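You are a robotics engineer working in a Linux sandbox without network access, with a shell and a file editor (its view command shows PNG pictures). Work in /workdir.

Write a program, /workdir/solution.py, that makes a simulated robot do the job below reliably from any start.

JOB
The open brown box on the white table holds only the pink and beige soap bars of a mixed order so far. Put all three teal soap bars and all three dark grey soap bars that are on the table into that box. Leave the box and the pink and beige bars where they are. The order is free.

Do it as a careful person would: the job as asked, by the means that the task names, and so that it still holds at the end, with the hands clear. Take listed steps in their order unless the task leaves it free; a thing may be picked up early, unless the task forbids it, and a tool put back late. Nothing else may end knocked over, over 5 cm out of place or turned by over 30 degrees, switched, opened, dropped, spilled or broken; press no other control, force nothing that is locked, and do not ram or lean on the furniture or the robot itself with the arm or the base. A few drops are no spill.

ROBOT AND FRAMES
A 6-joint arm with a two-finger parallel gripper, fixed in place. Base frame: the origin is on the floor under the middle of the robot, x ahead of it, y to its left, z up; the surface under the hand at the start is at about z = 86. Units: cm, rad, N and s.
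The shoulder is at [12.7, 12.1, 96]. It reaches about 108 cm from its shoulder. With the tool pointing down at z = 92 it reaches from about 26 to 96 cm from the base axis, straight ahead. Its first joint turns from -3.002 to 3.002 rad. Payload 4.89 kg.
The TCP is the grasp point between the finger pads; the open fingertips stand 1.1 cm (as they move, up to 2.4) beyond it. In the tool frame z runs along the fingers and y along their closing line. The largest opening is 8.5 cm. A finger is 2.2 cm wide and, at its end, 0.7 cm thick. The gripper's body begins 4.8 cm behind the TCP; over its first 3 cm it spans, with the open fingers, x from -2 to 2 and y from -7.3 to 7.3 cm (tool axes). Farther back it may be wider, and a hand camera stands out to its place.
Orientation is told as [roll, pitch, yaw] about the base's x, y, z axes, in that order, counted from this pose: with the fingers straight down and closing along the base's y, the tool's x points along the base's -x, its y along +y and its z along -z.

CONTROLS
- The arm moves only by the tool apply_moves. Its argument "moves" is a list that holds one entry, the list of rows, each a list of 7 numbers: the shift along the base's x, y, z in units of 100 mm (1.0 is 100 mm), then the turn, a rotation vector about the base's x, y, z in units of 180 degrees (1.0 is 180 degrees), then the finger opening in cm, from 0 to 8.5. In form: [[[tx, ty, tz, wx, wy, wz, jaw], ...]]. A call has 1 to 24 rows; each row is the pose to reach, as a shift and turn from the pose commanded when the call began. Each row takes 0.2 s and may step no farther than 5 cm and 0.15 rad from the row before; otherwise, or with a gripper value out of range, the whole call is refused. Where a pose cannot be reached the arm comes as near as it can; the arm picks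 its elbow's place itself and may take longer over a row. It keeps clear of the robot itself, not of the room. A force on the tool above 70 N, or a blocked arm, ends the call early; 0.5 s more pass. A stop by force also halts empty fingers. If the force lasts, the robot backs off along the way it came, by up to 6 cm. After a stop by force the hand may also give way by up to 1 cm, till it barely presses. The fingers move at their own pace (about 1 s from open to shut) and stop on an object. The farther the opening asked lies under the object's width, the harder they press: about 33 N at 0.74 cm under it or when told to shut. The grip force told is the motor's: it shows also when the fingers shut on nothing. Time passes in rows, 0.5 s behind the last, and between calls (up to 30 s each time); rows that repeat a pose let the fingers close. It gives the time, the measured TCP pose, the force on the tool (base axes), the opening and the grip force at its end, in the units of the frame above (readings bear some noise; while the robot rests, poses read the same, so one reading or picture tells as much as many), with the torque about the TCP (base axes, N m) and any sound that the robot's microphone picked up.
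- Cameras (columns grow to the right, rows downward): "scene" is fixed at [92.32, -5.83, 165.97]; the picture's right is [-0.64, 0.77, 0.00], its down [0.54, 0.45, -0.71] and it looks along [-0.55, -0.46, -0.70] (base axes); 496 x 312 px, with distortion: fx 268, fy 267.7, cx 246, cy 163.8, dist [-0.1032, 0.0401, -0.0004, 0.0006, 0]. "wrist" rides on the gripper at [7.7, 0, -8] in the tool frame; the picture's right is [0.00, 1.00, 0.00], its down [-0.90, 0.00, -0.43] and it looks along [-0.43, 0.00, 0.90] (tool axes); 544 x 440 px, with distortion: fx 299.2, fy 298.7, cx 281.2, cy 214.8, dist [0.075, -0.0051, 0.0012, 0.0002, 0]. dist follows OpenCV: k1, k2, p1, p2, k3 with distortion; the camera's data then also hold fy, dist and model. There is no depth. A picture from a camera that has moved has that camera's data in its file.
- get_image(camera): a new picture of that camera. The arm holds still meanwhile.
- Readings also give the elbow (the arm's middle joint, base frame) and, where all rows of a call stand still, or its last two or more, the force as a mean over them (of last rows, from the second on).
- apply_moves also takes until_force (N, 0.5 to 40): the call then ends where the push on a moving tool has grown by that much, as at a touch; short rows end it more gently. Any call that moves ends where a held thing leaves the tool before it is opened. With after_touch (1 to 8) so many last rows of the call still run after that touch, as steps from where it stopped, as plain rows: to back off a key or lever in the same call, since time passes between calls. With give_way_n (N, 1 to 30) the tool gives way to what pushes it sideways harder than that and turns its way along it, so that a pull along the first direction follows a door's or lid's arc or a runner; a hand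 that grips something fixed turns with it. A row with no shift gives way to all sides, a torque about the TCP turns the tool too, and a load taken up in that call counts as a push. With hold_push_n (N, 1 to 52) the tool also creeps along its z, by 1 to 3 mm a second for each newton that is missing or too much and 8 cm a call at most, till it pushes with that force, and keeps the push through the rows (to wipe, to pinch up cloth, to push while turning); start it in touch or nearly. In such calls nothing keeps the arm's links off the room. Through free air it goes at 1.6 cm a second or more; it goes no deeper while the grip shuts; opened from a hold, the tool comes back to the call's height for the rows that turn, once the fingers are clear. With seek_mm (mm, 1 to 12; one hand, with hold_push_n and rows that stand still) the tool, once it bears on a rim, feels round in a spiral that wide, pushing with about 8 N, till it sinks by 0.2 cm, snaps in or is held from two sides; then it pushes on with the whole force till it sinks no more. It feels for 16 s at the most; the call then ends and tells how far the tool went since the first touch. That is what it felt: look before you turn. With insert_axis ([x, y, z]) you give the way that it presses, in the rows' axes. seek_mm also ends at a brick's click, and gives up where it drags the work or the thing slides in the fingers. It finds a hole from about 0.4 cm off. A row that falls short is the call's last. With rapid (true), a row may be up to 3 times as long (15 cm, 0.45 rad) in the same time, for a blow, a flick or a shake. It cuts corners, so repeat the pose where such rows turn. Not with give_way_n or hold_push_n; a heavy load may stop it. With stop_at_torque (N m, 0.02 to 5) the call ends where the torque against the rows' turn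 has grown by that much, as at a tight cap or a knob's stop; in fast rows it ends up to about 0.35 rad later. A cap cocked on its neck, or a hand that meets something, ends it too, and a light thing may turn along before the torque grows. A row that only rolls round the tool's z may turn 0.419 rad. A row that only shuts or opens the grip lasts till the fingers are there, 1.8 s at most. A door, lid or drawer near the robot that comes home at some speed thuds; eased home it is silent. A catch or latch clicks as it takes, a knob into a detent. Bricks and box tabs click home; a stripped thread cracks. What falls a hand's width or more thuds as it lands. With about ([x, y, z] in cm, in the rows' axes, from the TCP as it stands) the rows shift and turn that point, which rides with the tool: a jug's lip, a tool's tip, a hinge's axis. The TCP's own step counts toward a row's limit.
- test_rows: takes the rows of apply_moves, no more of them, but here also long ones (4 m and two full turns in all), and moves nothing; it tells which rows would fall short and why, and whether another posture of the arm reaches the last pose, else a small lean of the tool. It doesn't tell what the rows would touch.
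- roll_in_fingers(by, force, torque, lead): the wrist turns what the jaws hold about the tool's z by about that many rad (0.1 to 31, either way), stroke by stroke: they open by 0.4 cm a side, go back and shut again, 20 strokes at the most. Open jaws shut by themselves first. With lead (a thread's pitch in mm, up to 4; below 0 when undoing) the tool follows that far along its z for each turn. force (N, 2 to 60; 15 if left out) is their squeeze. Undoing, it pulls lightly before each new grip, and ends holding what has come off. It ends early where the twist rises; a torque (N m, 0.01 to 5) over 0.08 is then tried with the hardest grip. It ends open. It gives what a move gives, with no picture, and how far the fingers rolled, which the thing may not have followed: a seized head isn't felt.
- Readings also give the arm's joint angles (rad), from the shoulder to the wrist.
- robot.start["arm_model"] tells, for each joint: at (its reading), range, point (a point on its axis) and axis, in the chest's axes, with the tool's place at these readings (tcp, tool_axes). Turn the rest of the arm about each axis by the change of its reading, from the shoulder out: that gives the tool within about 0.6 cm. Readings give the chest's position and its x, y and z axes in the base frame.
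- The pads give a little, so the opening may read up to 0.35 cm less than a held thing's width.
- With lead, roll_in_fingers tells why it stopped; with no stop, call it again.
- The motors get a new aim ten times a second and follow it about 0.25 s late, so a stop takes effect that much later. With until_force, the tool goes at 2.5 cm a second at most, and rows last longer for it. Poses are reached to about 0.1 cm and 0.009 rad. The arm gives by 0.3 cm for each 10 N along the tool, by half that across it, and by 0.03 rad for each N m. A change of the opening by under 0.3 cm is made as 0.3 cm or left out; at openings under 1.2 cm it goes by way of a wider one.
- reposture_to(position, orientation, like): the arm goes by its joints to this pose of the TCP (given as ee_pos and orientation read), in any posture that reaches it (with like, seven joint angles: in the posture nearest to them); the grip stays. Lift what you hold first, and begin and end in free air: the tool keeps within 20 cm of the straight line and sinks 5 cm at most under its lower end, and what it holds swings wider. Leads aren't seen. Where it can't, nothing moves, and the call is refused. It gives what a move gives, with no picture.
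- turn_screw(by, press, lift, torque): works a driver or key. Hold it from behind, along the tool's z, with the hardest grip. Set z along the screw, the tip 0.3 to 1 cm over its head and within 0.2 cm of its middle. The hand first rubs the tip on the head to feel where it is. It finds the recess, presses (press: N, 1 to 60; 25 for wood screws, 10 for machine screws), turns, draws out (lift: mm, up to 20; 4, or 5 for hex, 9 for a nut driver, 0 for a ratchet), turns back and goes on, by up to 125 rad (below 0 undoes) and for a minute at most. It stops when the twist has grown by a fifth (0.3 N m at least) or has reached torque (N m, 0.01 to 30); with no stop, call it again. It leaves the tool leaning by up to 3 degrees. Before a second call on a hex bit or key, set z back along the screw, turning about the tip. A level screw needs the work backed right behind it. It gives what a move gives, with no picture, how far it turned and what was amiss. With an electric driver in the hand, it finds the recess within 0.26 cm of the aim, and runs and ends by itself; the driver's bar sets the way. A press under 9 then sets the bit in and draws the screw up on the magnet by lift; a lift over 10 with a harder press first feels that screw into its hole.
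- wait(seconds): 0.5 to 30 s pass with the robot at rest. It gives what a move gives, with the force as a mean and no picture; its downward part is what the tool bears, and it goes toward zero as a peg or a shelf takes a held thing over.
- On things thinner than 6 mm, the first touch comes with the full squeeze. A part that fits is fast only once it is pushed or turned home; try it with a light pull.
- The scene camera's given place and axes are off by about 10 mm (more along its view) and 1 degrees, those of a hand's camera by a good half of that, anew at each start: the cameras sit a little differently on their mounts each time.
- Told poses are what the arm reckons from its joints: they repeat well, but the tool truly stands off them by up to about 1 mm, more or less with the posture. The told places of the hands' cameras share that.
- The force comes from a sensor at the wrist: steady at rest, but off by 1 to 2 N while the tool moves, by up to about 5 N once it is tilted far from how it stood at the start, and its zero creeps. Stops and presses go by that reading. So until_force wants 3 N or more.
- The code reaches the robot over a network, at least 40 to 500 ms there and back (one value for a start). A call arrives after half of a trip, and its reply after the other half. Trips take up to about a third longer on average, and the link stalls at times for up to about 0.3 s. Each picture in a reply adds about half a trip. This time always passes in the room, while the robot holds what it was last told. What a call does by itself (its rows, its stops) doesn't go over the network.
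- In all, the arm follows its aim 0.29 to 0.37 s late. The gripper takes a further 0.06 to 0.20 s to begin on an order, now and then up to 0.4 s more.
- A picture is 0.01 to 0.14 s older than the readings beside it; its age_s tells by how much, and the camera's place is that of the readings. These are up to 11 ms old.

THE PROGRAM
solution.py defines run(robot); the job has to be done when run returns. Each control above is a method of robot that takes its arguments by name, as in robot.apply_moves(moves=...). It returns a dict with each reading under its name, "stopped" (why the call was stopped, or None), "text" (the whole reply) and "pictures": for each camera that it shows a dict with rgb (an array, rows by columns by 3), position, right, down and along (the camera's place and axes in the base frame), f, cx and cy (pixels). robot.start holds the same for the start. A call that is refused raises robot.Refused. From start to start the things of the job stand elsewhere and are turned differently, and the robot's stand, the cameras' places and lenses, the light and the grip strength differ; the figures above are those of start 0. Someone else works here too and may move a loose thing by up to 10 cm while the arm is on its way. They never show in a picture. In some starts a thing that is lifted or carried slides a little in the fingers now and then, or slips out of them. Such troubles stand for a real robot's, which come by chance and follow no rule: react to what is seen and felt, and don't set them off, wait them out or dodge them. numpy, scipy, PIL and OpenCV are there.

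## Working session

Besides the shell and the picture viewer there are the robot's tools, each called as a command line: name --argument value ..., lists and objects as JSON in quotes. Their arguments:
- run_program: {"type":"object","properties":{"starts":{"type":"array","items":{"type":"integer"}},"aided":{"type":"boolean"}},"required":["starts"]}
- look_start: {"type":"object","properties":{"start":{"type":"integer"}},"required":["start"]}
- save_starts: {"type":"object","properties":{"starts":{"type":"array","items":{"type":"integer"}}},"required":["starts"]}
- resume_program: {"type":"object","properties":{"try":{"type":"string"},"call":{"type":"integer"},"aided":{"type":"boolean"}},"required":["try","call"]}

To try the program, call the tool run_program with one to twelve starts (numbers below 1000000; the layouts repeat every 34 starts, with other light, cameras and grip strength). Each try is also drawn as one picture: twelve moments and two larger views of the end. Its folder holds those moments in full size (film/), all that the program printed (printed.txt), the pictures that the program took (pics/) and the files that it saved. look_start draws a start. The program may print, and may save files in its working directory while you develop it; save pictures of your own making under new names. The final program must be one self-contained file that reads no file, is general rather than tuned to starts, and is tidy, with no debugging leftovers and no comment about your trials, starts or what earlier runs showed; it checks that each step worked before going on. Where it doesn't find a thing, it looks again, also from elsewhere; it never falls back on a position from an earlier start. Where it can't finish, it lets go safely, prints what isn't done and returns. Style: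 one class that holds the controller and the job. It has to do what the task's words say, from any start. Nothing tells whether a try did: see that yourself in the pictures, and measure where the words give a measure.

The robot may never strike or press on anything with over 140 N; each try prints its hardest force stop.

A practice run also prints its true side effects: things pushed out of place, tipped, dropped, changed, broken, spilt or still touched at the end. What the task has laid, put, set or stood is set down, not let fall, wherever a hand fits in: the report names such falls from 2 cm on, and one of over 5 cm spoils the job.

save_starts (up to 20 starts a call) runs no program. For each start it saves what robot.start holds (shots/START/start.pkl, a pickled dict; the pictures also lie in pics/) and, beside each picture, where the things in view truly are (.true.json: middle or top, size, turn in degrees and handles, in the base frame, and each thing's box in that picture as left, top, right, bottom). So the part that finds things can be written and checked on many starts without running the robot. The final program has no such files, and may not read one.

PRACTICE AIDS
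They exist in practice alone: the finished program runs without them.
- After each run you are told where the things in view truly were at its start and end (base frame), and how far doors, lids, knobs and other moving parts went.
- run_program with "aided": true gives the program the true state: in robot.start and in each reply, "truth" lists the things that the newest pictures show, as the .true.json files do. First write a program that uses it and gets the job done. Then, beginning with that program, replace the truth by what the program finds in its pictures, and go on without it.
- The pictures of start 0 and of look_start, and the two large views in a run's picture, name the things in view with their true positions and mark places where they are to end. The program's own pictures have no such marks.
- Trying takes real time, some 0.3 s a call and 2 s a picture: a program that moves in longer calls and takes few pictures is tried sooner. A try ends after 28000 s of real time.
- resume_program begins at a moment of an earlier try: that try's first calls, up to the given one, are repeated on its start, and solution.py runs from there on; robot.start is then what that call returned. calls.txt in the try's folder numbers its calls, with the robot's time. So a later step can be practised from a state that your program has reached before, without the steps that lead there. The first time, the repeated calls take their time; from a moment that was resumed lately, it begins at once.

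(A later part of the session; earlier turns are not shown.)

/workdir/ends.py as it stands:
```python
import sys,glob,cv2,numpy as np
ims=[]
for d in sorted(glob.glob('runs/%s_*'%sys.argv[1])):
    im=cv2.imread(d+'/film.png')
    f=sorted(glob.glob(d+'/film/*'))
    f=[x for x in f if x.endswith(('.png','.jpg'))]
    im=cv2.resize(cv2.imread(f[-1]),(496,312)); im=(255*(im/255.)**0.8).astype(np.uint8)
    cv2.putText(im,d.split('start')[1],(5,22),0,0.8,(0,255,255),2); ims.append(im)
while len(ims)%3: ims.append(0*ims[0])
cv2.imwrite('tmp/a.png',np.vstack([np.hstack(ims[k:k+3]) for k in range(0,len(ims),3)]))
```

run_program --starts '[125,126,127,128,129,130,131,132,133,134,135,157]'

```text
start 125: the program ran to its end; ended at 555 s after 312 calls; force stops 0; side effects: none; picture: runs/019_start125/film.png
truly, at the start (base frame, cm): soap bar middle [45.0, -75.9, 87.0], turned 158.0 degrees; storage box middle [25.5, -60.8, 93.0], turned -135.0 degrees; soap bar middle [26.8, -35.3, 87.0], turned 28.0 degrees; soap bar middle [63.3, -47.0, 89.1], turned -167.0 degrees; soap bar middle [68.9, -52.4, 89.1], turned 23.0 degrees; soap bar middle [80.1, -44.6, 89.1], turned 160.0 degrees; soap bar middle [72.9, -60.3, 88.6], turned 167.0 degrees; right box-two latch middle [15.0, -71.3, 98.2], turned to 170.0 degrees (shut 0.0, open 170.0); left box-two latch middle [36.0, -50.3, 98.2], turned to 170.0 degrees (shut 0.0, open 170.0); soap bar middle [18.9, -62.5, 87.3], turned -135.0 degrees; soap bar middle [27.1, -54.2, 87.3], turned -135.0 degrees; soap bar middle [23.8, -67.4, 87.3], turned -135.0 degrees; soap bar middle [32.1, -59.1, 87.3], turned -135.0 degrees
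truly, at the end (base frame, cm): soap bar middle [29.3, -58.6, 91.5], turned 136.0 degrees; storage box middle [25.5, -60.8, 93.0], turned -135.0 degrees; soap bar middle [22.3, -63.5, 91.5], turned -44.0 degrees; soap bar middle [22.5, -63.6, 93.6], turned 135.0 degrees; soap bar middle [28.5, -57.8, 93.6], turned -45.0 degrees; soap bar middle [23.4, -64.4, 89.4], turned 136.0 degrees; soap bar middle [28.7, -58.1, 89.4], turned 136.0 degrees; right box-two latch middle [15.0, -71.3, 98.2], turned to 170.0 degrees (shut 0.0, open 170.0); left box-two latch middle [36.0, -50.3, 98.2], turned to 170.0 degrees (shut 0.0, open 170.0); soap bar middle [18.9, -62.5, 87.3], turned -135.0 degrees; soap bar middle [27.1, -54.2, 87.3], turned -135.0 degrees; soap bar middle [23.8, -67.4, 87.3], turned -135.0 degrees; soap bar middle [32.1, -59.1, 87.3], turned -135.0 degrees
truly, parts that move: right box-two latch turns from 0 (shut) to 170 (open) degrees: 170 at the start, 170 to 170 on the way, 170 at the end; left box-two latch turns from 0 (shut) to 170 (open) degrees: 170 at the start, 170 to 170 on the way, 170 at the end
Looking again: a teal bar is hemmed in, others go first.
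Looking again: a teal bar is hemmed in, others go first.
Done: all teal and dark grey bars lie in the box.

start 126: the program ran to its end; ended at 681 s after 393 calls; force stops 0; side effects: none; picture: runs/019_start126/film.png
truly, at the start (base frame, cm): soap bar middle [39.2, -79.6, 87.0], turned 55.0 degrees; storage box middle [21.9, -64.3, 93.0], turned -135.0 degrees; soap bar middle [24.8, -32.2, 87.0], turned -135.0 degrees; soap bar middle [59.8, -50.5, 89.1], turned -167.0 degrees; soap bar middle [65.4, -56.0, 89.1], turned 23.0 degrees; soap bar middle [76.6, -48.1, 89.1], turned 160.0 degrees; soap bar middle [69.4, -63.8, 88.6], turned 167.0 degrees; left box-two latch middle [32.4, -53.8, 98.2], turned to 170.0 degrees (shut 0.0, open 170.0)
truly, at the end (base frame, cm): soap bar middle [19.1, -67.3, 91.5], turned 136.0 degrees; storage box middle [21.9, -64.3, 93.0], turned -135.0 degrees; soap bar middle [19.0, -67.4, 93.6], turned 136.0 degrees; soap bar middle [25.9, -62.6, 91.5], turned 135.0 degrees; soap bar middle [24.7, -61.4, 93.6], turned -45.0 degrees; soap bar middle [19.7, -68.5, 89.4], turned 135.0 degrees; soap bar middle [24.8, -61.5, 89.4], turned 136.0 degrees; left box-two latch middle [32.4, -53.8, 98.2], turned to 170.0 degrees (shut 0.0, open 170.0); right box-two latch middle [11.4, -74.8, 98.2], turned to 170.0 degrees (shut 0.0, open 170.0); soap bar middle [23.6, -57.7, 87.3], turned -135.0 degrees; soap bar middle [15.3, -66.0, 87.3], turned -135.0 degrees; soap bar middle [28.5, -62.7, 87.3], turned -135.0 degrees; soap bar middle [20.3, -70.9, 87.3], turned -135.0 degrees
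truly, parts that move: left box-two latch turns from 0 (shut) to 170 (open) degrees: 170 at the start, 170 to 170 on the way, 170 at the end; right box-two latch turns from 0 (shut) to 170 (open) degrees: 170 at the start, 170 to 170 on the way, 170 at the end
Looking again: a teal bar is hemmed in, others go first.
Looking again: a teal bar is hemmed in, others go first.
Looking again: the bar has slipped out of the fingers.
Looking again: a dark grey bar has been moved.
Looking again: the bar has slipped out of the fingers.
Done: all teal and dark grey bars lie in the box.

start 127: the program ran to its end; ended at 617 s after 347 calls; force stops 0; side effects: none; picture: runs/019_start127/film.png
truly, at the start (base frame, cm): soap bar middle [33.9, -74.0, 87.0], turned -32.0 degrees; storage box middle [18.4, -53.7, 93.0], turned -135.0 degrees; soap bar middle [17.9, -26.7, 87.0], turned 97.0 degrees; soap bar middle [56.3, -39.9, 89.1], turned -167.0 degrees; soap bar middle [61.9, -45.4, 89.1], turned 23.0 degrees; soap bar middle [73.0, -37.5, 89.1], turned 160.0 degrees; soap bar middle [65.9, -53.2, 88.6], turned 167.0 degrees; right box-two latch middle [7.9, -64.2, 98.2], turned to 170.0 degrees (shut 0.0, open 170.0); left box-two latch middle [28.9, -43.2, 98.2], turned to 170.0 degrees (shut 0.0, open 170.0); soap bar middle [11.8, -55.4, 87.3], turned -135.0 degrees; soap bar middle [16.7, -60.3, 87.3], turned -135.0 degrees; soap bar middle [20.1, -47.1, 87.3], turned -135.0 degrees; soap bar middle [25.0, -52.1, 87.3], turned -135.0 degrees
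truly, at the end (base frame, cm): soap bar middle [22.0, -51.6, 91.5], turned -45.0 degrees; storage box middle [18.4, -53.7, 93.0], turned -135.0 degrees; soap bar middle [16.0, -57.4, 91.5], turned 135.0 degrees; soap bar middle [15.1, -56.7, 93.6], turned 136.0 degrees; soap bar middle [21.6, -50.4, 93.6], turned -44.0 degrees; soap bar middle [21.2, -50.8, 89.4], turned 136.0 degrees; soap bar middle [14.6, -56.1, 89.4], turned 135.0 degrees; right box-two latch middle [7.9, -64.2, 98.2], turned to 170.0 degrees (shut 0.0, open 170.0); left box-two latch middle [28.9, -43.2, 98.2], turned to 170.0 degrees (shut 0.0, open 170.0); soap bar middle [11.8, -55.4, 87.3], turned -135.0 degrees; soap bar middle [20.1, -47.1, 87.3], turned -135.0 degrees; soap bar middle [16.7, -60.3, 87.3], turned -135.0 degrees; soap bar middle [25.0, -52.1, 87.3], turned -135.0 degrees
truly, parts that move: right box-two latch turns from 0 (shut) to 170 (open) degrees: 170 at the start, 170 to 170 on the way, 170 at the end; left box-two latch turns from 0 (shut) to 170 (open) degrees: 170 at the start, 170 to 170 on the way, 170 at the end
Looking again: the bar has slipped out of the fingers.
Looking again: a teal bar is hemmed in, others go first.
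Looking again: the fingers get no proper hold of the bar.
Done: all teal and dark grey bars lie in the box.

start 128: the program ran to its end; ended at 552 s after 320 calls; force stops 0; side effects: none; picture: runs/019_start128/film.png
truly, at the start (base frame, cm): 
truly, at the end (base frame, cm): soap bar middle [16.3, -64.5, 91.5], turned -44.0 degrees; storage box middle [18.4, -60.8, 93.0], turned -135.0 degrees; soap bar middle [22.2, -58.5, 91.5], turned -45.0 degrees; soap bar middle [21.2, -57.9, 93.6], turned 136.0 degrees; soap bar middle [14.5, -63.2, 93.6], turned -44.0 degrees; soap bar middle [21.3, -58.0, 89.4], turned 136.0 degrees; soap bar middle [16.0, -64.7, 89.4], turned 135.0 degrees; left box-two latch middle [28.9, -50.3, 98.2], turned to 170.0 degrees (shut 0.0, open 170.0); right box-two latch middle [7.9, -71.3, 98.2], turned to 170.0 degrees (shut 0.0, open 170.0); soap bar middle [20.1, -54.2, 87.3], turned -135.0 degrees; soap bar middle [11.8, -62.5, 87.3], turned -135.0 degrees; soap bar middle [25.0, -59.1, 87.3], turned -135.0 degrees; soap bar middle [16.7, -67.4, 87.3], turned -135.0 degrees
truly, parts that move: left box-two latch turns from 0 (shut) to 170 (open) degrees: 170 at the start, 170 to 170 on the way, 170 at the end; right box-two latch turns from 0 (shut) to 170 (open) degrees: 170 at the start, 170 to 170 on the way, 170 at the end
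Looking again: a teal bar is hemmed in, others go first.
Looking again: a teal bar is hemmed in, others go first.
Done: all teal and dark grey bars lie in the box.

start 129: the program ran to its end; ended at 554 s after 314 calls; force stops 0; side effects: none; picture: runs/019_start129/film.png
truly, at the start (base frame, cm): soap bar middle [42.2, -68.5, 87.0], turned -45.0 degrees; storage box middle [21.9, -57.3, 93.0], turned -135.0 degrees; soap bar middle [30.3, -33.4, 87.0], turned -31.0 degrees; soap bar middle [59.8, -43.4, 89.1], turned -167.0 degrees; soap bar middle [65.4, -48.9, 89.1], turned 23.0 degrees; soap bar middle [76.6, -41.1, 89.1], turned 160.0 degrees; soap bar middle [69.4, -56.8, 88.6], turned 167.0 degrees; left box-two latch middle [32.4, -46.8, 98.2], turned to 170.0 degrees (shut 0.0, open 170.0)
truly, at the end (base frame, cm): soap bar middle [24.7, -54.3, 91.5], turned -46.0 degrees; storage box middle [21.9, -57.3, 93.0], turned -135.0 degrees; soap bar middle [19.5, -61.0, 91.5], turned -46.0 degrees; soap bar middle [18.9, -60.2, 93.6], turned 135.0 degrees; soap bar middle [25.0, -54.3, 93.6], turned -44.0 degrees; soap bar middle [18.9, -60.3, 89.4], turned 135.0 degrees; soap bar middle [25.4, -54.7, 89.4], turned 134.0 degrees; right box-two latch middle [11.4, -67.8, 98.2], turned to 170.0 degrees (shut 0.0, open 170.0); left box-two latch middle [32.4, -46.8, 98.2], turned to 170.0 degrees (shut 0.0, open 170.0); soap bar middle [15.3, -59.0, 87.3], turned -135.0 degrees; soap bar middle [23.6, -50.7, 87.3], turned -135.0 degrees; soap bar middle [20.3, -63.9, 87.3], turned -135.0 degrees; soap bar middle [28.5, -55.6, 87.3], turned -135.0 degrees
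truly, parts that move: left box-two latch turns from 0 (shut) to 170 (open) degrees: 170 at the start, 170 to 170 on the way, 170 at the end; right box-two latch turns from 0 (shut) to 170 (open) degrees: 170 at the start, 170 to 170 on the way, 170 at the end
Looking again: a teal bar is hemmed in, others go first.
Looking again: a teal bar is hemmed in, others go first.
Done: all teal and dark grey bars lie in the box.

start 130: the program ran to its end; ended at 620 s after 316 calls; force stops 0; side effects: none; picture: runs/019_start130/film.png
truly, at the start (base frame, cm): soap bar middle [43.5, -70.3, 87.0], turned -133.0 degrees; storage box middle [25.5, -53.7, 93.0], turned -135.0 degrees; soap bar middle [39.1, -28.6, 87.0], turned -11.0 degrees; soap bar middle [63.3, -39.9, 89.1], turned -167.0 degrees; soap bar middle [68.9, -45.4, 89.1], turned 23.0 degrees; soap bar middle [80.1, -37.5, 89.1], turned 160.0 degrees; soap bar middle [72.9, -53.2, 88.6], turned 167.0 degrees; right box-two latch middle [15.0, -64.2, 98.2], turned to 170.0 degrees (shut 0.0, open 170.0); left box-two latch middle [36.0, -43.2, 98.2], turned to 170.0 degrees (shut 0.0, open 170.0); soap bar middle [18.9, -55.4, 87.3], turned -135.0 degrees; soap bar middle [27.1, -47.1, 87.3], turned -135.0 degrees; soap bar middle [23.8, -60.3, 87.3], turned -135.0 degrees; soap bar middle [32.1, -52.1, 87.3], turned -135.0 degrees
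truly, at the end (base frame, cm): soap bar middle [28.1, -50.6, 91.5], turned 134.0 degrees; storage box middle [25.5, -53.7, 93.0], turned -135.0 degrees; soap bar middle [23.0, -57.3, 91.5], turned -46.0 degrees; soap bar middle [28.3, -50.7, 93.6], turned 136.0 degrees; soap bar middle [23.5, -57.8, 93.6], turned -44.0 degrees; soap bar middle [28.4, -50.8, 89.4], turned 135.0 degrees; soap bar middle [22.7, -57.1, 89.4], turned 135.0 degrees; right box-two latch middle [15.0, -64.2, 98.2], turned to 170.0 degrees (shut 0.0, open 170.0); left box-two latch middle [36.0, -43.2, 98.2], turned to 170.0 degrees (shut 0.0, open 170.0); soap bar middle [18.9, -55.4, 87.3], turned -135.0 degrees; soap bar middle [27.1, -47.1, 87.3], turned -135.0 degrees; soap bar middle [23.8, -60.3, 87.3], turned -135.0 degrees; soap bar middle [32.1, -52.1, 87.3], turned -135.0 degrees
truly, parts that move: right box-two latch turns from 0 (shut) to 170 (open) degrees: 170 at the start, 170 to 170 on the way, 170 at the end; left box-two latch turns from 0 (shut) to 170 (open) degrees: 170 at the start, 170 to 170 on the way, 170 at the end
Looking again: a teal bar is hemmed in, others go first.
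Looking again: a teal bar is hemmed in, others go first.
Done: all teal and dark grey bars lie in the box.

start 131: the program ran to its end; ended at 481 s after 310 calls; force stops 0; side effects: none; picture: runs/019_start131/film.png
truly, at the start (base frame, cm): soap bar middle [33.5, -71.2, 87.0], turned 118.0 degrees; storage box middle [18.4, -53.7, 93.0], turned -135.0 degrees; soap bar middle [16.3, -28.6, 87.0], turned 19.0 degrees; soap bar middle [56.3, -39.9, 89.1], turned -167.0 degrees; soap bar middle [61.9, -45.4, 89.1], turned 23.0 degrees; soap bar middle [73.0, -37.5, 89.1], turned 160.0 degrees; soap bar middle [65.9, -53.2, 88.6], turned 167.0 degrees; right box-two latch middle [7.9, -64.2, 98.2], turned to 170.0 degrees (shut 0.0, open 170.0); left box-two latch middle [28.9, -43.2, 98.2], turned to 170.0 degrees (shut 0.0, open 170.0); soap bar middle [11.8, -55.4, 87.3], turned -135.0 degrees; soap bar middle [20.1, -47.1, 87.3], turned -135.0 degrees; soap bar middle [16.7, -60.3, 87.3], turned -135.0 degrees; soap bar middle [25.0, -52.1, 87.3], turned -135.0 degrees
truly, at the end (base frame, cm): soap bar middle [15.4, -56.7, 93.6], turned 135.0 degrees; storage box middle [18.4, -53.7, 93.0], turned -135.0 degrees; soap bar middle [21.6, -50.5, 93.6], turned -46.0 degrees; soap bar middle [15.9, -57.5, 89.4], turned 135.0 degrees; soap bar middle [20.6, -50.2, 91.5], turned -45.0 degrees; soap bar middle [21.3, -50.9, 89.4], turned 134.0 degrees; soap bar middle [15.1, -56.6, 91.5], turned 134.0 degrees; right box-two latch middle [7.9, -64.2, 98.2], turned to 170.0 degrees (shut 0.0, open 170.0); left box-two latch middle [28.9, -43.2, 98.2], turned to 170.0 degrees (shut 0.0, open 170.0); soap bar middle [11.8, -55.4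, 87.3], turned -135.0 degrees; soap bar middle [20.1, -47.1, 87.3], turned -135.0 degrees; soap bar middle [16.7, -60.3, 87.3], turned -135.0 degrees; soap bar middle [25.0, -52.1, 87.3], turned -135.0 degrees
truly, parts that move: right box-two latch turns from 0 (shut) to 170 (open) degrees: 170 at the start, 170 to 170 on the way, 170 at the end; left box-two latch turns from 0 (shut) to 170 (open) degrees: 170 at the start, 170 to 170 on the way, 170 at the end
Done: all teal and dark grey bars lie in the box.

start 132: the program ran to its end; ended at 544 s after 344 calls; force stops 0; side effects: none; picture: runs/019_start132/film.png
truly, at the start (base frame, cm): soap bar middle [45.8, -74.4, 87.0], turned 38.0 degrees; storage box middle [25.5, -60.8, 93.0], turned -135.0 degrees; soap bar middle [33.3, -34.3, 87.0], turned 171.0 degrees; soap bar middle [63.3, -47.0, 89.1], turned -167.0 degrees; soap bar middle [68.9, -52.4, 89.1], turned 23.0 degrees; soap bar middle [80.1, -44.6, 89.1], turned 160.0 degrees; soap bar middle [72.9, -60.3, 88.6], turned 167.0 degrees; left box-two latch middle [36.0, -50.3, 98.2], turned to 170.0 degrees (shut 0.0, open 170.0)
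truly, at the end (base frame, cm): soap bar middle [28.1, -57.6, 91.5], turned -45.0 degrees; storage box middle [25.5, -60.8, 93.0], turned -135.0 degrees; soap bar middle [23.1, -64.5, 91.5], turned 135.0 degrees; soap bar middle [22.4, -63.8, 93.6], turned 136.0 degrees; soap bar middle [29.5, -59.1, 93.6], turned -45.0 degrees; soap bar middle [29.6, -59.0, 89.4], turned 135.0 degrees; soap bar middle [23.2, -64.6, 89.4], turned 135.0 degrees; right box-two latch middle [15.0, -71.3, 98.2], turned to 170.0 degrees (shut 0.0, open 170.0); soap bar middle [18.9, -62.5, 87.3], turned -135.0 degrees; soap bar middle [27.1, -54.2, 87.3], turned -135.0 degrees; soap bar middle [23.8, -67.4, 87.3], turned -135.0 degrees; soap bar middle [32.1, -59.1, 87.3], turned -135.0 degrees
truly, parts that move: left box-two latch turns from 0 (shut) to 170 (open) degrees: 170 at the start, 170 to 170 on the way, 170 at the end; right box-two latch turns from 0 (shut) to 170 (open) degrees: 170 at the start, 170 to 170 on the way, 170 at the end
Looking again: a teal bar is hemmed in, others go first.
Looking again: a teal bar is hemmed in, others go first.
Looking again: the bar has slipped out of the fingers.
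Done: all teal and dark grey bars lie in the box.

start 133: the program ran to its end; ended at 659 s after 394 calls; force stops 0; side effects: none; picture: runs/019_start133/film.png
truly, at the start (base frame, cm): 
truly, at the end (base frame, cm): soap bar middle [21.3, -50.9, 93.6], turned -45.0 degrees; storage box middle [18.4, -53.7, 93.0], turned -135.0 degrees; soap bar middle [16.2, -57.6, 91.5], turned 135.0 degrees; soap bar middle [21.2, -50.7, 91.5], turned 135.0 degrees; soap bar middle [15.6, -56.8, 93.6], turned -44.0 degrees; soap bar middle [15.4, -56.8, 89.4], turned 135.0 degrees; soap bar middle [21.0, -50.5, 89.4], turned 135.0 degrees; right box-two latch middle [7.9, -64.2, 98.2], turned to 170.0 degrees (shut 0.0, open 170.0); left box-two latch middle [28.9, -43.2, 98.2], turned to 170.0 degrees (shut 0.0, open 170.0); soap bar middle [11.8, -55.4, 87.3], turned -135.0 degrees; soap bar middle [20.1, -47.1, 87.3], turned -135.0 degrees; soap bar middle [16.7, -60.3, 87.3], turned -135.0 degrees; soap bar middle [25.0, -52.1, 87.3], turned -135.0 degrees
truly, parts that move: left box-two latch turns from 0 (shut) to 170 (open) degrees: 170 at the start, 170 to 170 on the way, 170 at the end; right box-two latch turns from 0 (shut) to 170 (open) degrees: 170 at the start, 170 to 170 on the way, 170 at the end
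Looking again: a teal bar is hemmed in, others go first.
Looking again: a teal bar is hemmed in, others go first.
Looking again: the bar has slipped out of the fingers.
Looking again: a dark grey bar has been moved.
Looking again: the bar has slipped out of the fingers.
Done: all teal and dark grey bars lie in the box.

start 134: the program ran to its end; ended at 617 s after 320 calls; force stops 0; side effects: none; picture: runs/019_start134/film.png
truly, at the start (base frame, cm): soap bar middle [44.4, -71.0, 87.0], turned -145.0 degrees; storage box middle [21.9, -57.3, 93.0], turned -135.0 degrees; soap bar middle [26.4, -27.5, 87.0], turned -21.0 degrees; soap bar middle [59.8, -43.4, 89.1], turned -167.0 degrees; soap bar middle [65.4, -48.9, 89.1], turned 23.0 degrees; soap bar middle [76.6, -41.1, 89.1], turned 160.0 degrees; soap bar middle [69.4, -56.8, 88.6], turned 167.0 degrees; left box-two latch middle [32.4, -46.8, 98.2], turned to 170.0 degrees (shut 0.0, open 170.0)
truly, at the end (base frame, cm): soap bar middle [18.4, -60.0, 91.5], turned 134.0 degrees; storage box middle [21.9, -57.3, 93.0], turned -135.0 degrees; soap bar middle [25.4, -55.2, 91.5], turned -45.0 degrees; soap bar middle [24.7, -54.4, 93.6], turned 135.0 degrees; soap bar middle [18.7, -60.3, 93.6], turned -46.0 degrees; soap bar middle [24.7, -54.6, 89.4], turned 135.0 degrees; soap bar middle [19.4, -61.1, 89.4], turned 135.0 degrees; right box-two latch middle [11.4, -67.8, 98.2], turned to 170.0 degrees (shut 0.0, open 170.0); left box-two latch middle [32.4, -46.8, 98.2], turned to 170.0 degrees (shut 0.0, open 170.0); soap bar middle [15.3, -59.0, 87.3], turned -135.0 degrees; soap bar middle [23.6, -50.7, 87.3], turned -135.0 degrees; soap bar middle [20.2,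 -63.9, 87.3], turned -135.0 degrees; soap bar middle [28.5, -55.6, 87.3], turned -135.0 degrees
truly, parts that move: left box-two latch turns from 0 (shut) to 170 (open) degrees: 170 at the start, 170 to 170 on the way, 170 at the end; right box-two latch turns from 0 (shut) to 170 (open) degrees: 170 at the start, 170 to 170 on the way, 170 at the end
Looking again: a teal bar is hemmed in, others go first.
Looking again: a teal bar is hemmed in, others go first.
Done: all teal and dark grey bars lie in the box.

start 135: the program ran to its end; ended at 516 s after 314 calls; force stops 0; side effects: none; picture: runs/019_start135/film.png
truly, at the start (base frame, cm): soap bar middle [41.0, -73.7, 87.0], turned 37.0 degrees; storage box middle [21.9, -57.3, 93.0], turned -135.0 degrees; soap bar middle [31.7, -31.7, 87.0], turned -45.0 degrees; soap bar middle [59.8, -43.4, 89.1], turned -167.0 degrees; soap bar middle [65.4, -48.9, 89.1], turned 23.0 degrees; soap bar middle [76.6, -41.1, 89.1], turned 160.0 degrees; soap bar middle [69.4, -56.8, 88.6], turned 167.0 degrees; left box-two latch middle [32.4, -46.8, 98.2], turned to 170.0 degrees (shut 0.0, open 170.0); right box-two latch middle [11.4, -67.8, 98.2], turned to 170.0 degrees (shut 0.0, open 170.0); soap bar middle [23.6, -50.7, 87.3], turned -135.0 degrees; soap bar middle [15.3, -59.0, 87.3], turned -135.0 degrees; soap bar middle [28.5, -55.6, 87.3], turned -135.0 degrees; soap bar middle [20.2, -63.9, 87.3], turned -135.0 degrees
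truly, at the end (base frame, cm): soap bar middle [23.8, -53.3, 91.5], turned -45.0 degrees; storage box middle [21.9, -57.3, 93.0], turned -135.0 degrees; soap bar middle [19.8, -60.9, 91.5], turned -44.0 degrees; soap bar middle [18.9, -60.2, 93.6], turned 135.0 degrees; soap bar middle [25.3, -53.9, 93.6], turned -45.0 degrees; soap bar middle [24.9, -54.3, 89.4], turned 136.0 degrees; soap bar middle [19.0, -60.1, 89.4], turned 135.0 degrees; right box-two latch middle [11.4, -67.8, 98.2], turned to 170.0 degrees (shut 0.0, open 170.0); left box-two latch middle [32.4, -46.8, 98.2], turned to 170.0 degrees (shut 0.0, open 170.0); soap bar middle [15.3, -59.0, 87.3], turned -135.0 degrees; soap bar middle [23.6, -50.7, 87.3], turned -135.0 degrees; soap bar middle [20.2, -63.9, 87.3], turned -135.0 degrees; soap bar middle [28.5, -55.6, 87.3], turned -135.0 degrees
truly, parts that move: left box-two latch turns from 0 (shut) to 170 (open) degrees: 170 at the start, 170 to 170 on the way, 170 at the end; right box-two latch turns from 0 (shut) to 170 (open) degrees: 170 at the start, 170 to 170 on the way, 170 at the end
Looking again: a teal bar is hemmed in, others go first.
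Looking again: a teal bar is hemmed in, others go first.
Done: all teal and dark grey bars lie in the box.

start 157: the program ran to its end; ended at 553 s after 323 calls; force stops 0; side effects: none; picture: runs/019_start157/film.png
truly, at the start (base frame, cm): soap bar middle [37.5, -68.6, 87.0], turned -125.0 degrees; storage box middle [15.6, -57.3, 93.0], turned -131.0 degrees; soap bar middle [27.7, -32.9, 87.0], turned 44.0 degrees; soap bar middle [52.7, -43.4, 89.1], turned -167.0 degrees; soap bar middle [58.3, -48.9, 89.1], turned 23.0 degrees; soap bar middle [69.5, -41.1, 89.1], turned 160.0 degrees; soap bar middle [62.3, -56.8, 88.6], turned 167.0 degrees; left box-two latch middle [25.3, -46.0, 98.2], turned to 170.0 degrees (shut 0.0, open 170.0); soap bar middle [16.7, -50.6, 87.3], turned -131.0 degrees; soap bar middle [22.0, -55.1, 87.3], turned -131.0 degrees
truly, at the end (base frame, cm): soap bar middle [17.6, -53.5, 91.5], turned 139.0 degrees; storage box middle [15.6, -57.3, 93.0], turned -131.0 degrees; soap bar middle [14.2, -61.7, 91.5], turned 140.0 degrees; soap bar middle [19.2, -55.2, 93.6], turned -40.0 degrees; soap bar middle [12.9, -60.6, 93.6], turned -40.0 degrees; soap bar middle [12.8, -60.6, 89.4], turned 140.0 degrees; soap bar middle [17.4, -53.5, 89.4], turned 139.0 degrees; left box-two latch middle [25.3, -46.0, 98.2], turned to 170.0 degrees (shut 0.0, open 170.0); right box-two latch middle [5.9, -68.5, 98.2], turned to 170.0 degrees (shut 0.0, open 170.0); soap bar middle [16.7, -50.6, 87.3], turned -131.0 degrees; soap bar middle [9.1, -59.4, 87.3], turned -131.0 degrees; soap bar middle [22.0, -55.1, 87.3], turned -131.0 degrees; soap bar middle [14.4, -64.0, 87.3], turned -131.0 degrees
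truly, parts that move: left box-two latch turns from 0 (shut) to 170 (open) degrees: 170 at the start, 170 to 170 on the way, 170 at the end; right box-two latch turns from 0 (shut) to 170 (open) degrees: 170 at the start, 170 to 170 on the way, 170 at the end
Looking again: a teal bar is hemmed in, others go first.
Looking again: a teal bar is hemmed in, others go first.
Done: all teal and dark grey bars lie in the box.
```

```bash
cd /workdir && python3 ends.py 019 && cmp solution.py runs/019_start157/solution.py && echo same && grep -c slipped runs/019_*/printed.txt && grep -nE "open\(|pickle|truth|start ?[0-9]|debug|TODO" solution.py; grep -n "^class \|^def \|^import\|^from" solution.py
```

```text
same
runs/019_start125/printed.txt:0
runs/019_start126/printed.txt:2
runs/019_start127/printed.txt:1
runs/019_start128/printed.txt:0
runs/019_start129/printed.txt:0
runs/019_start130/printed.txt:0
runs/019_start131/printed.txt:0
runs/019_start132/printed.txt:1
runs/019_start133/printed.txt:2
runs/019_start134/printed.txt:0
runs/019_start135/printed.txt:0
runs/019_start157/printed.txt:0
7:import itertools
8:import re
9:from types import SimpleNamespace as Record
11:import cv2
12:import numpy as np
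13:from scipy import ndimage
14:from scipy.optimize import least_squares
15:from scipy.spatial.transform import Rotation
49:class SoapPacker:
1222:def run(robot):
```

View /workdir/tmp/a.png

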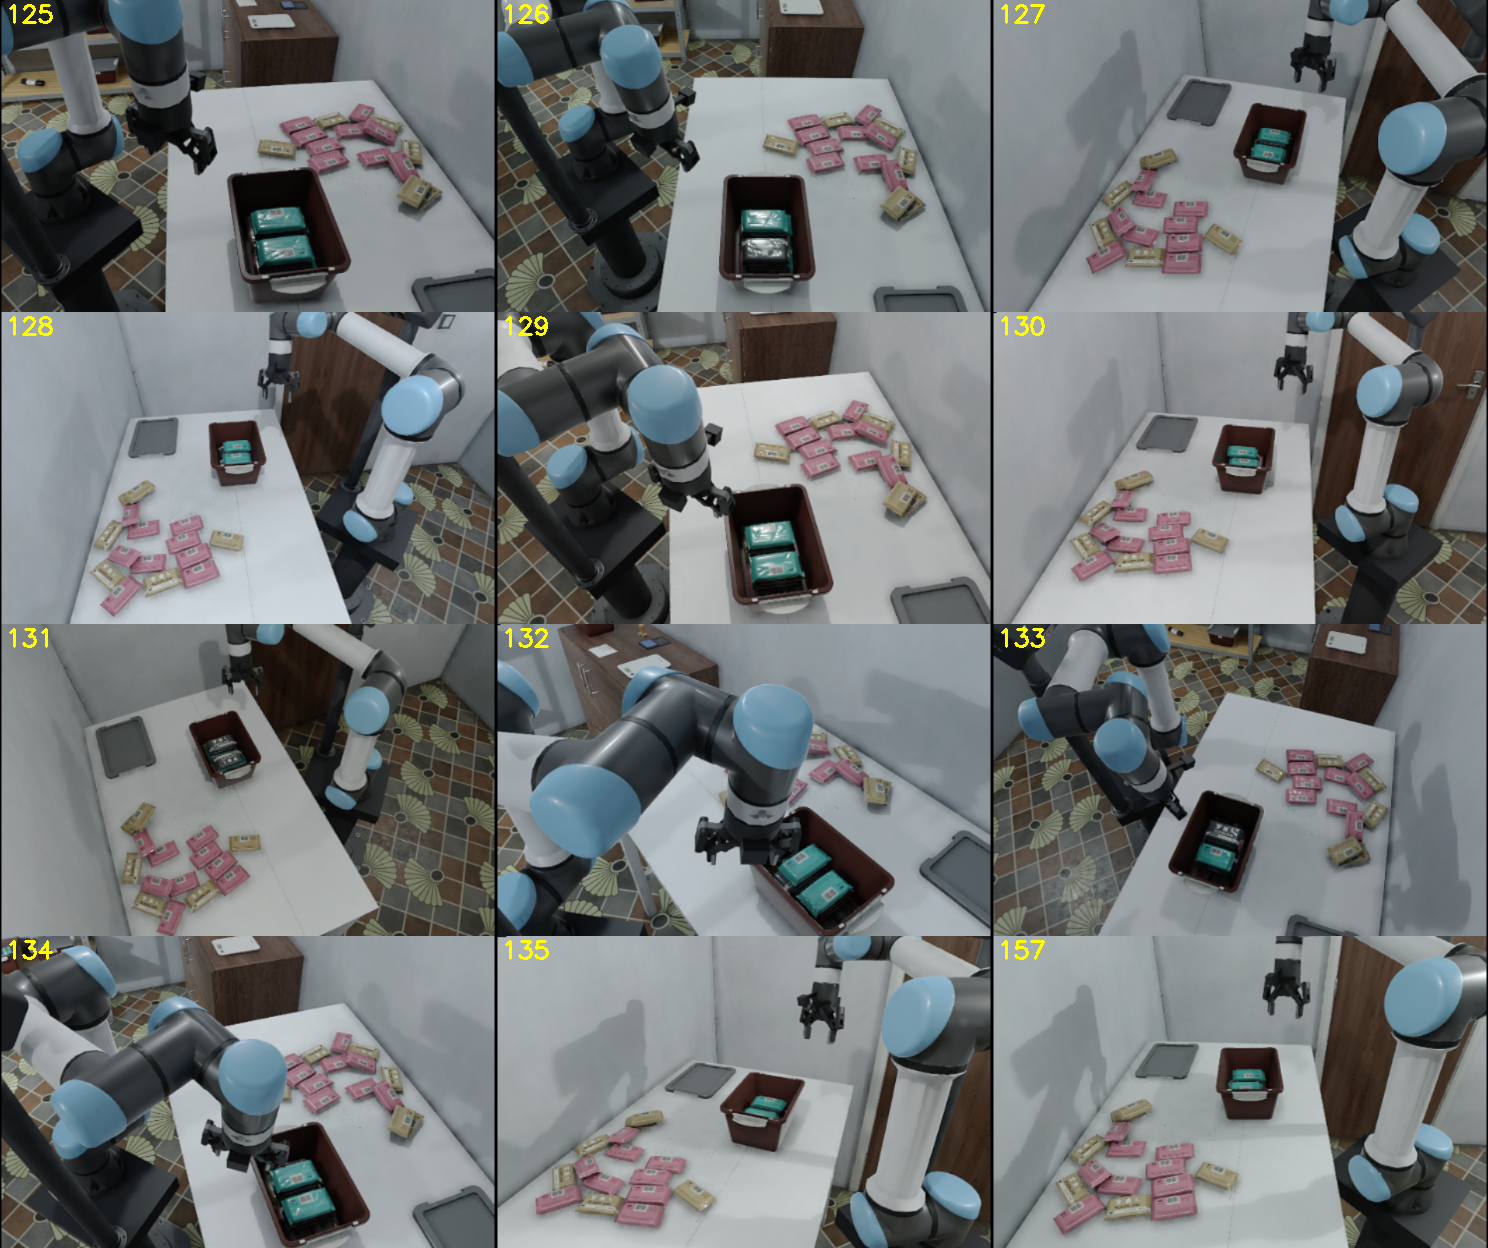

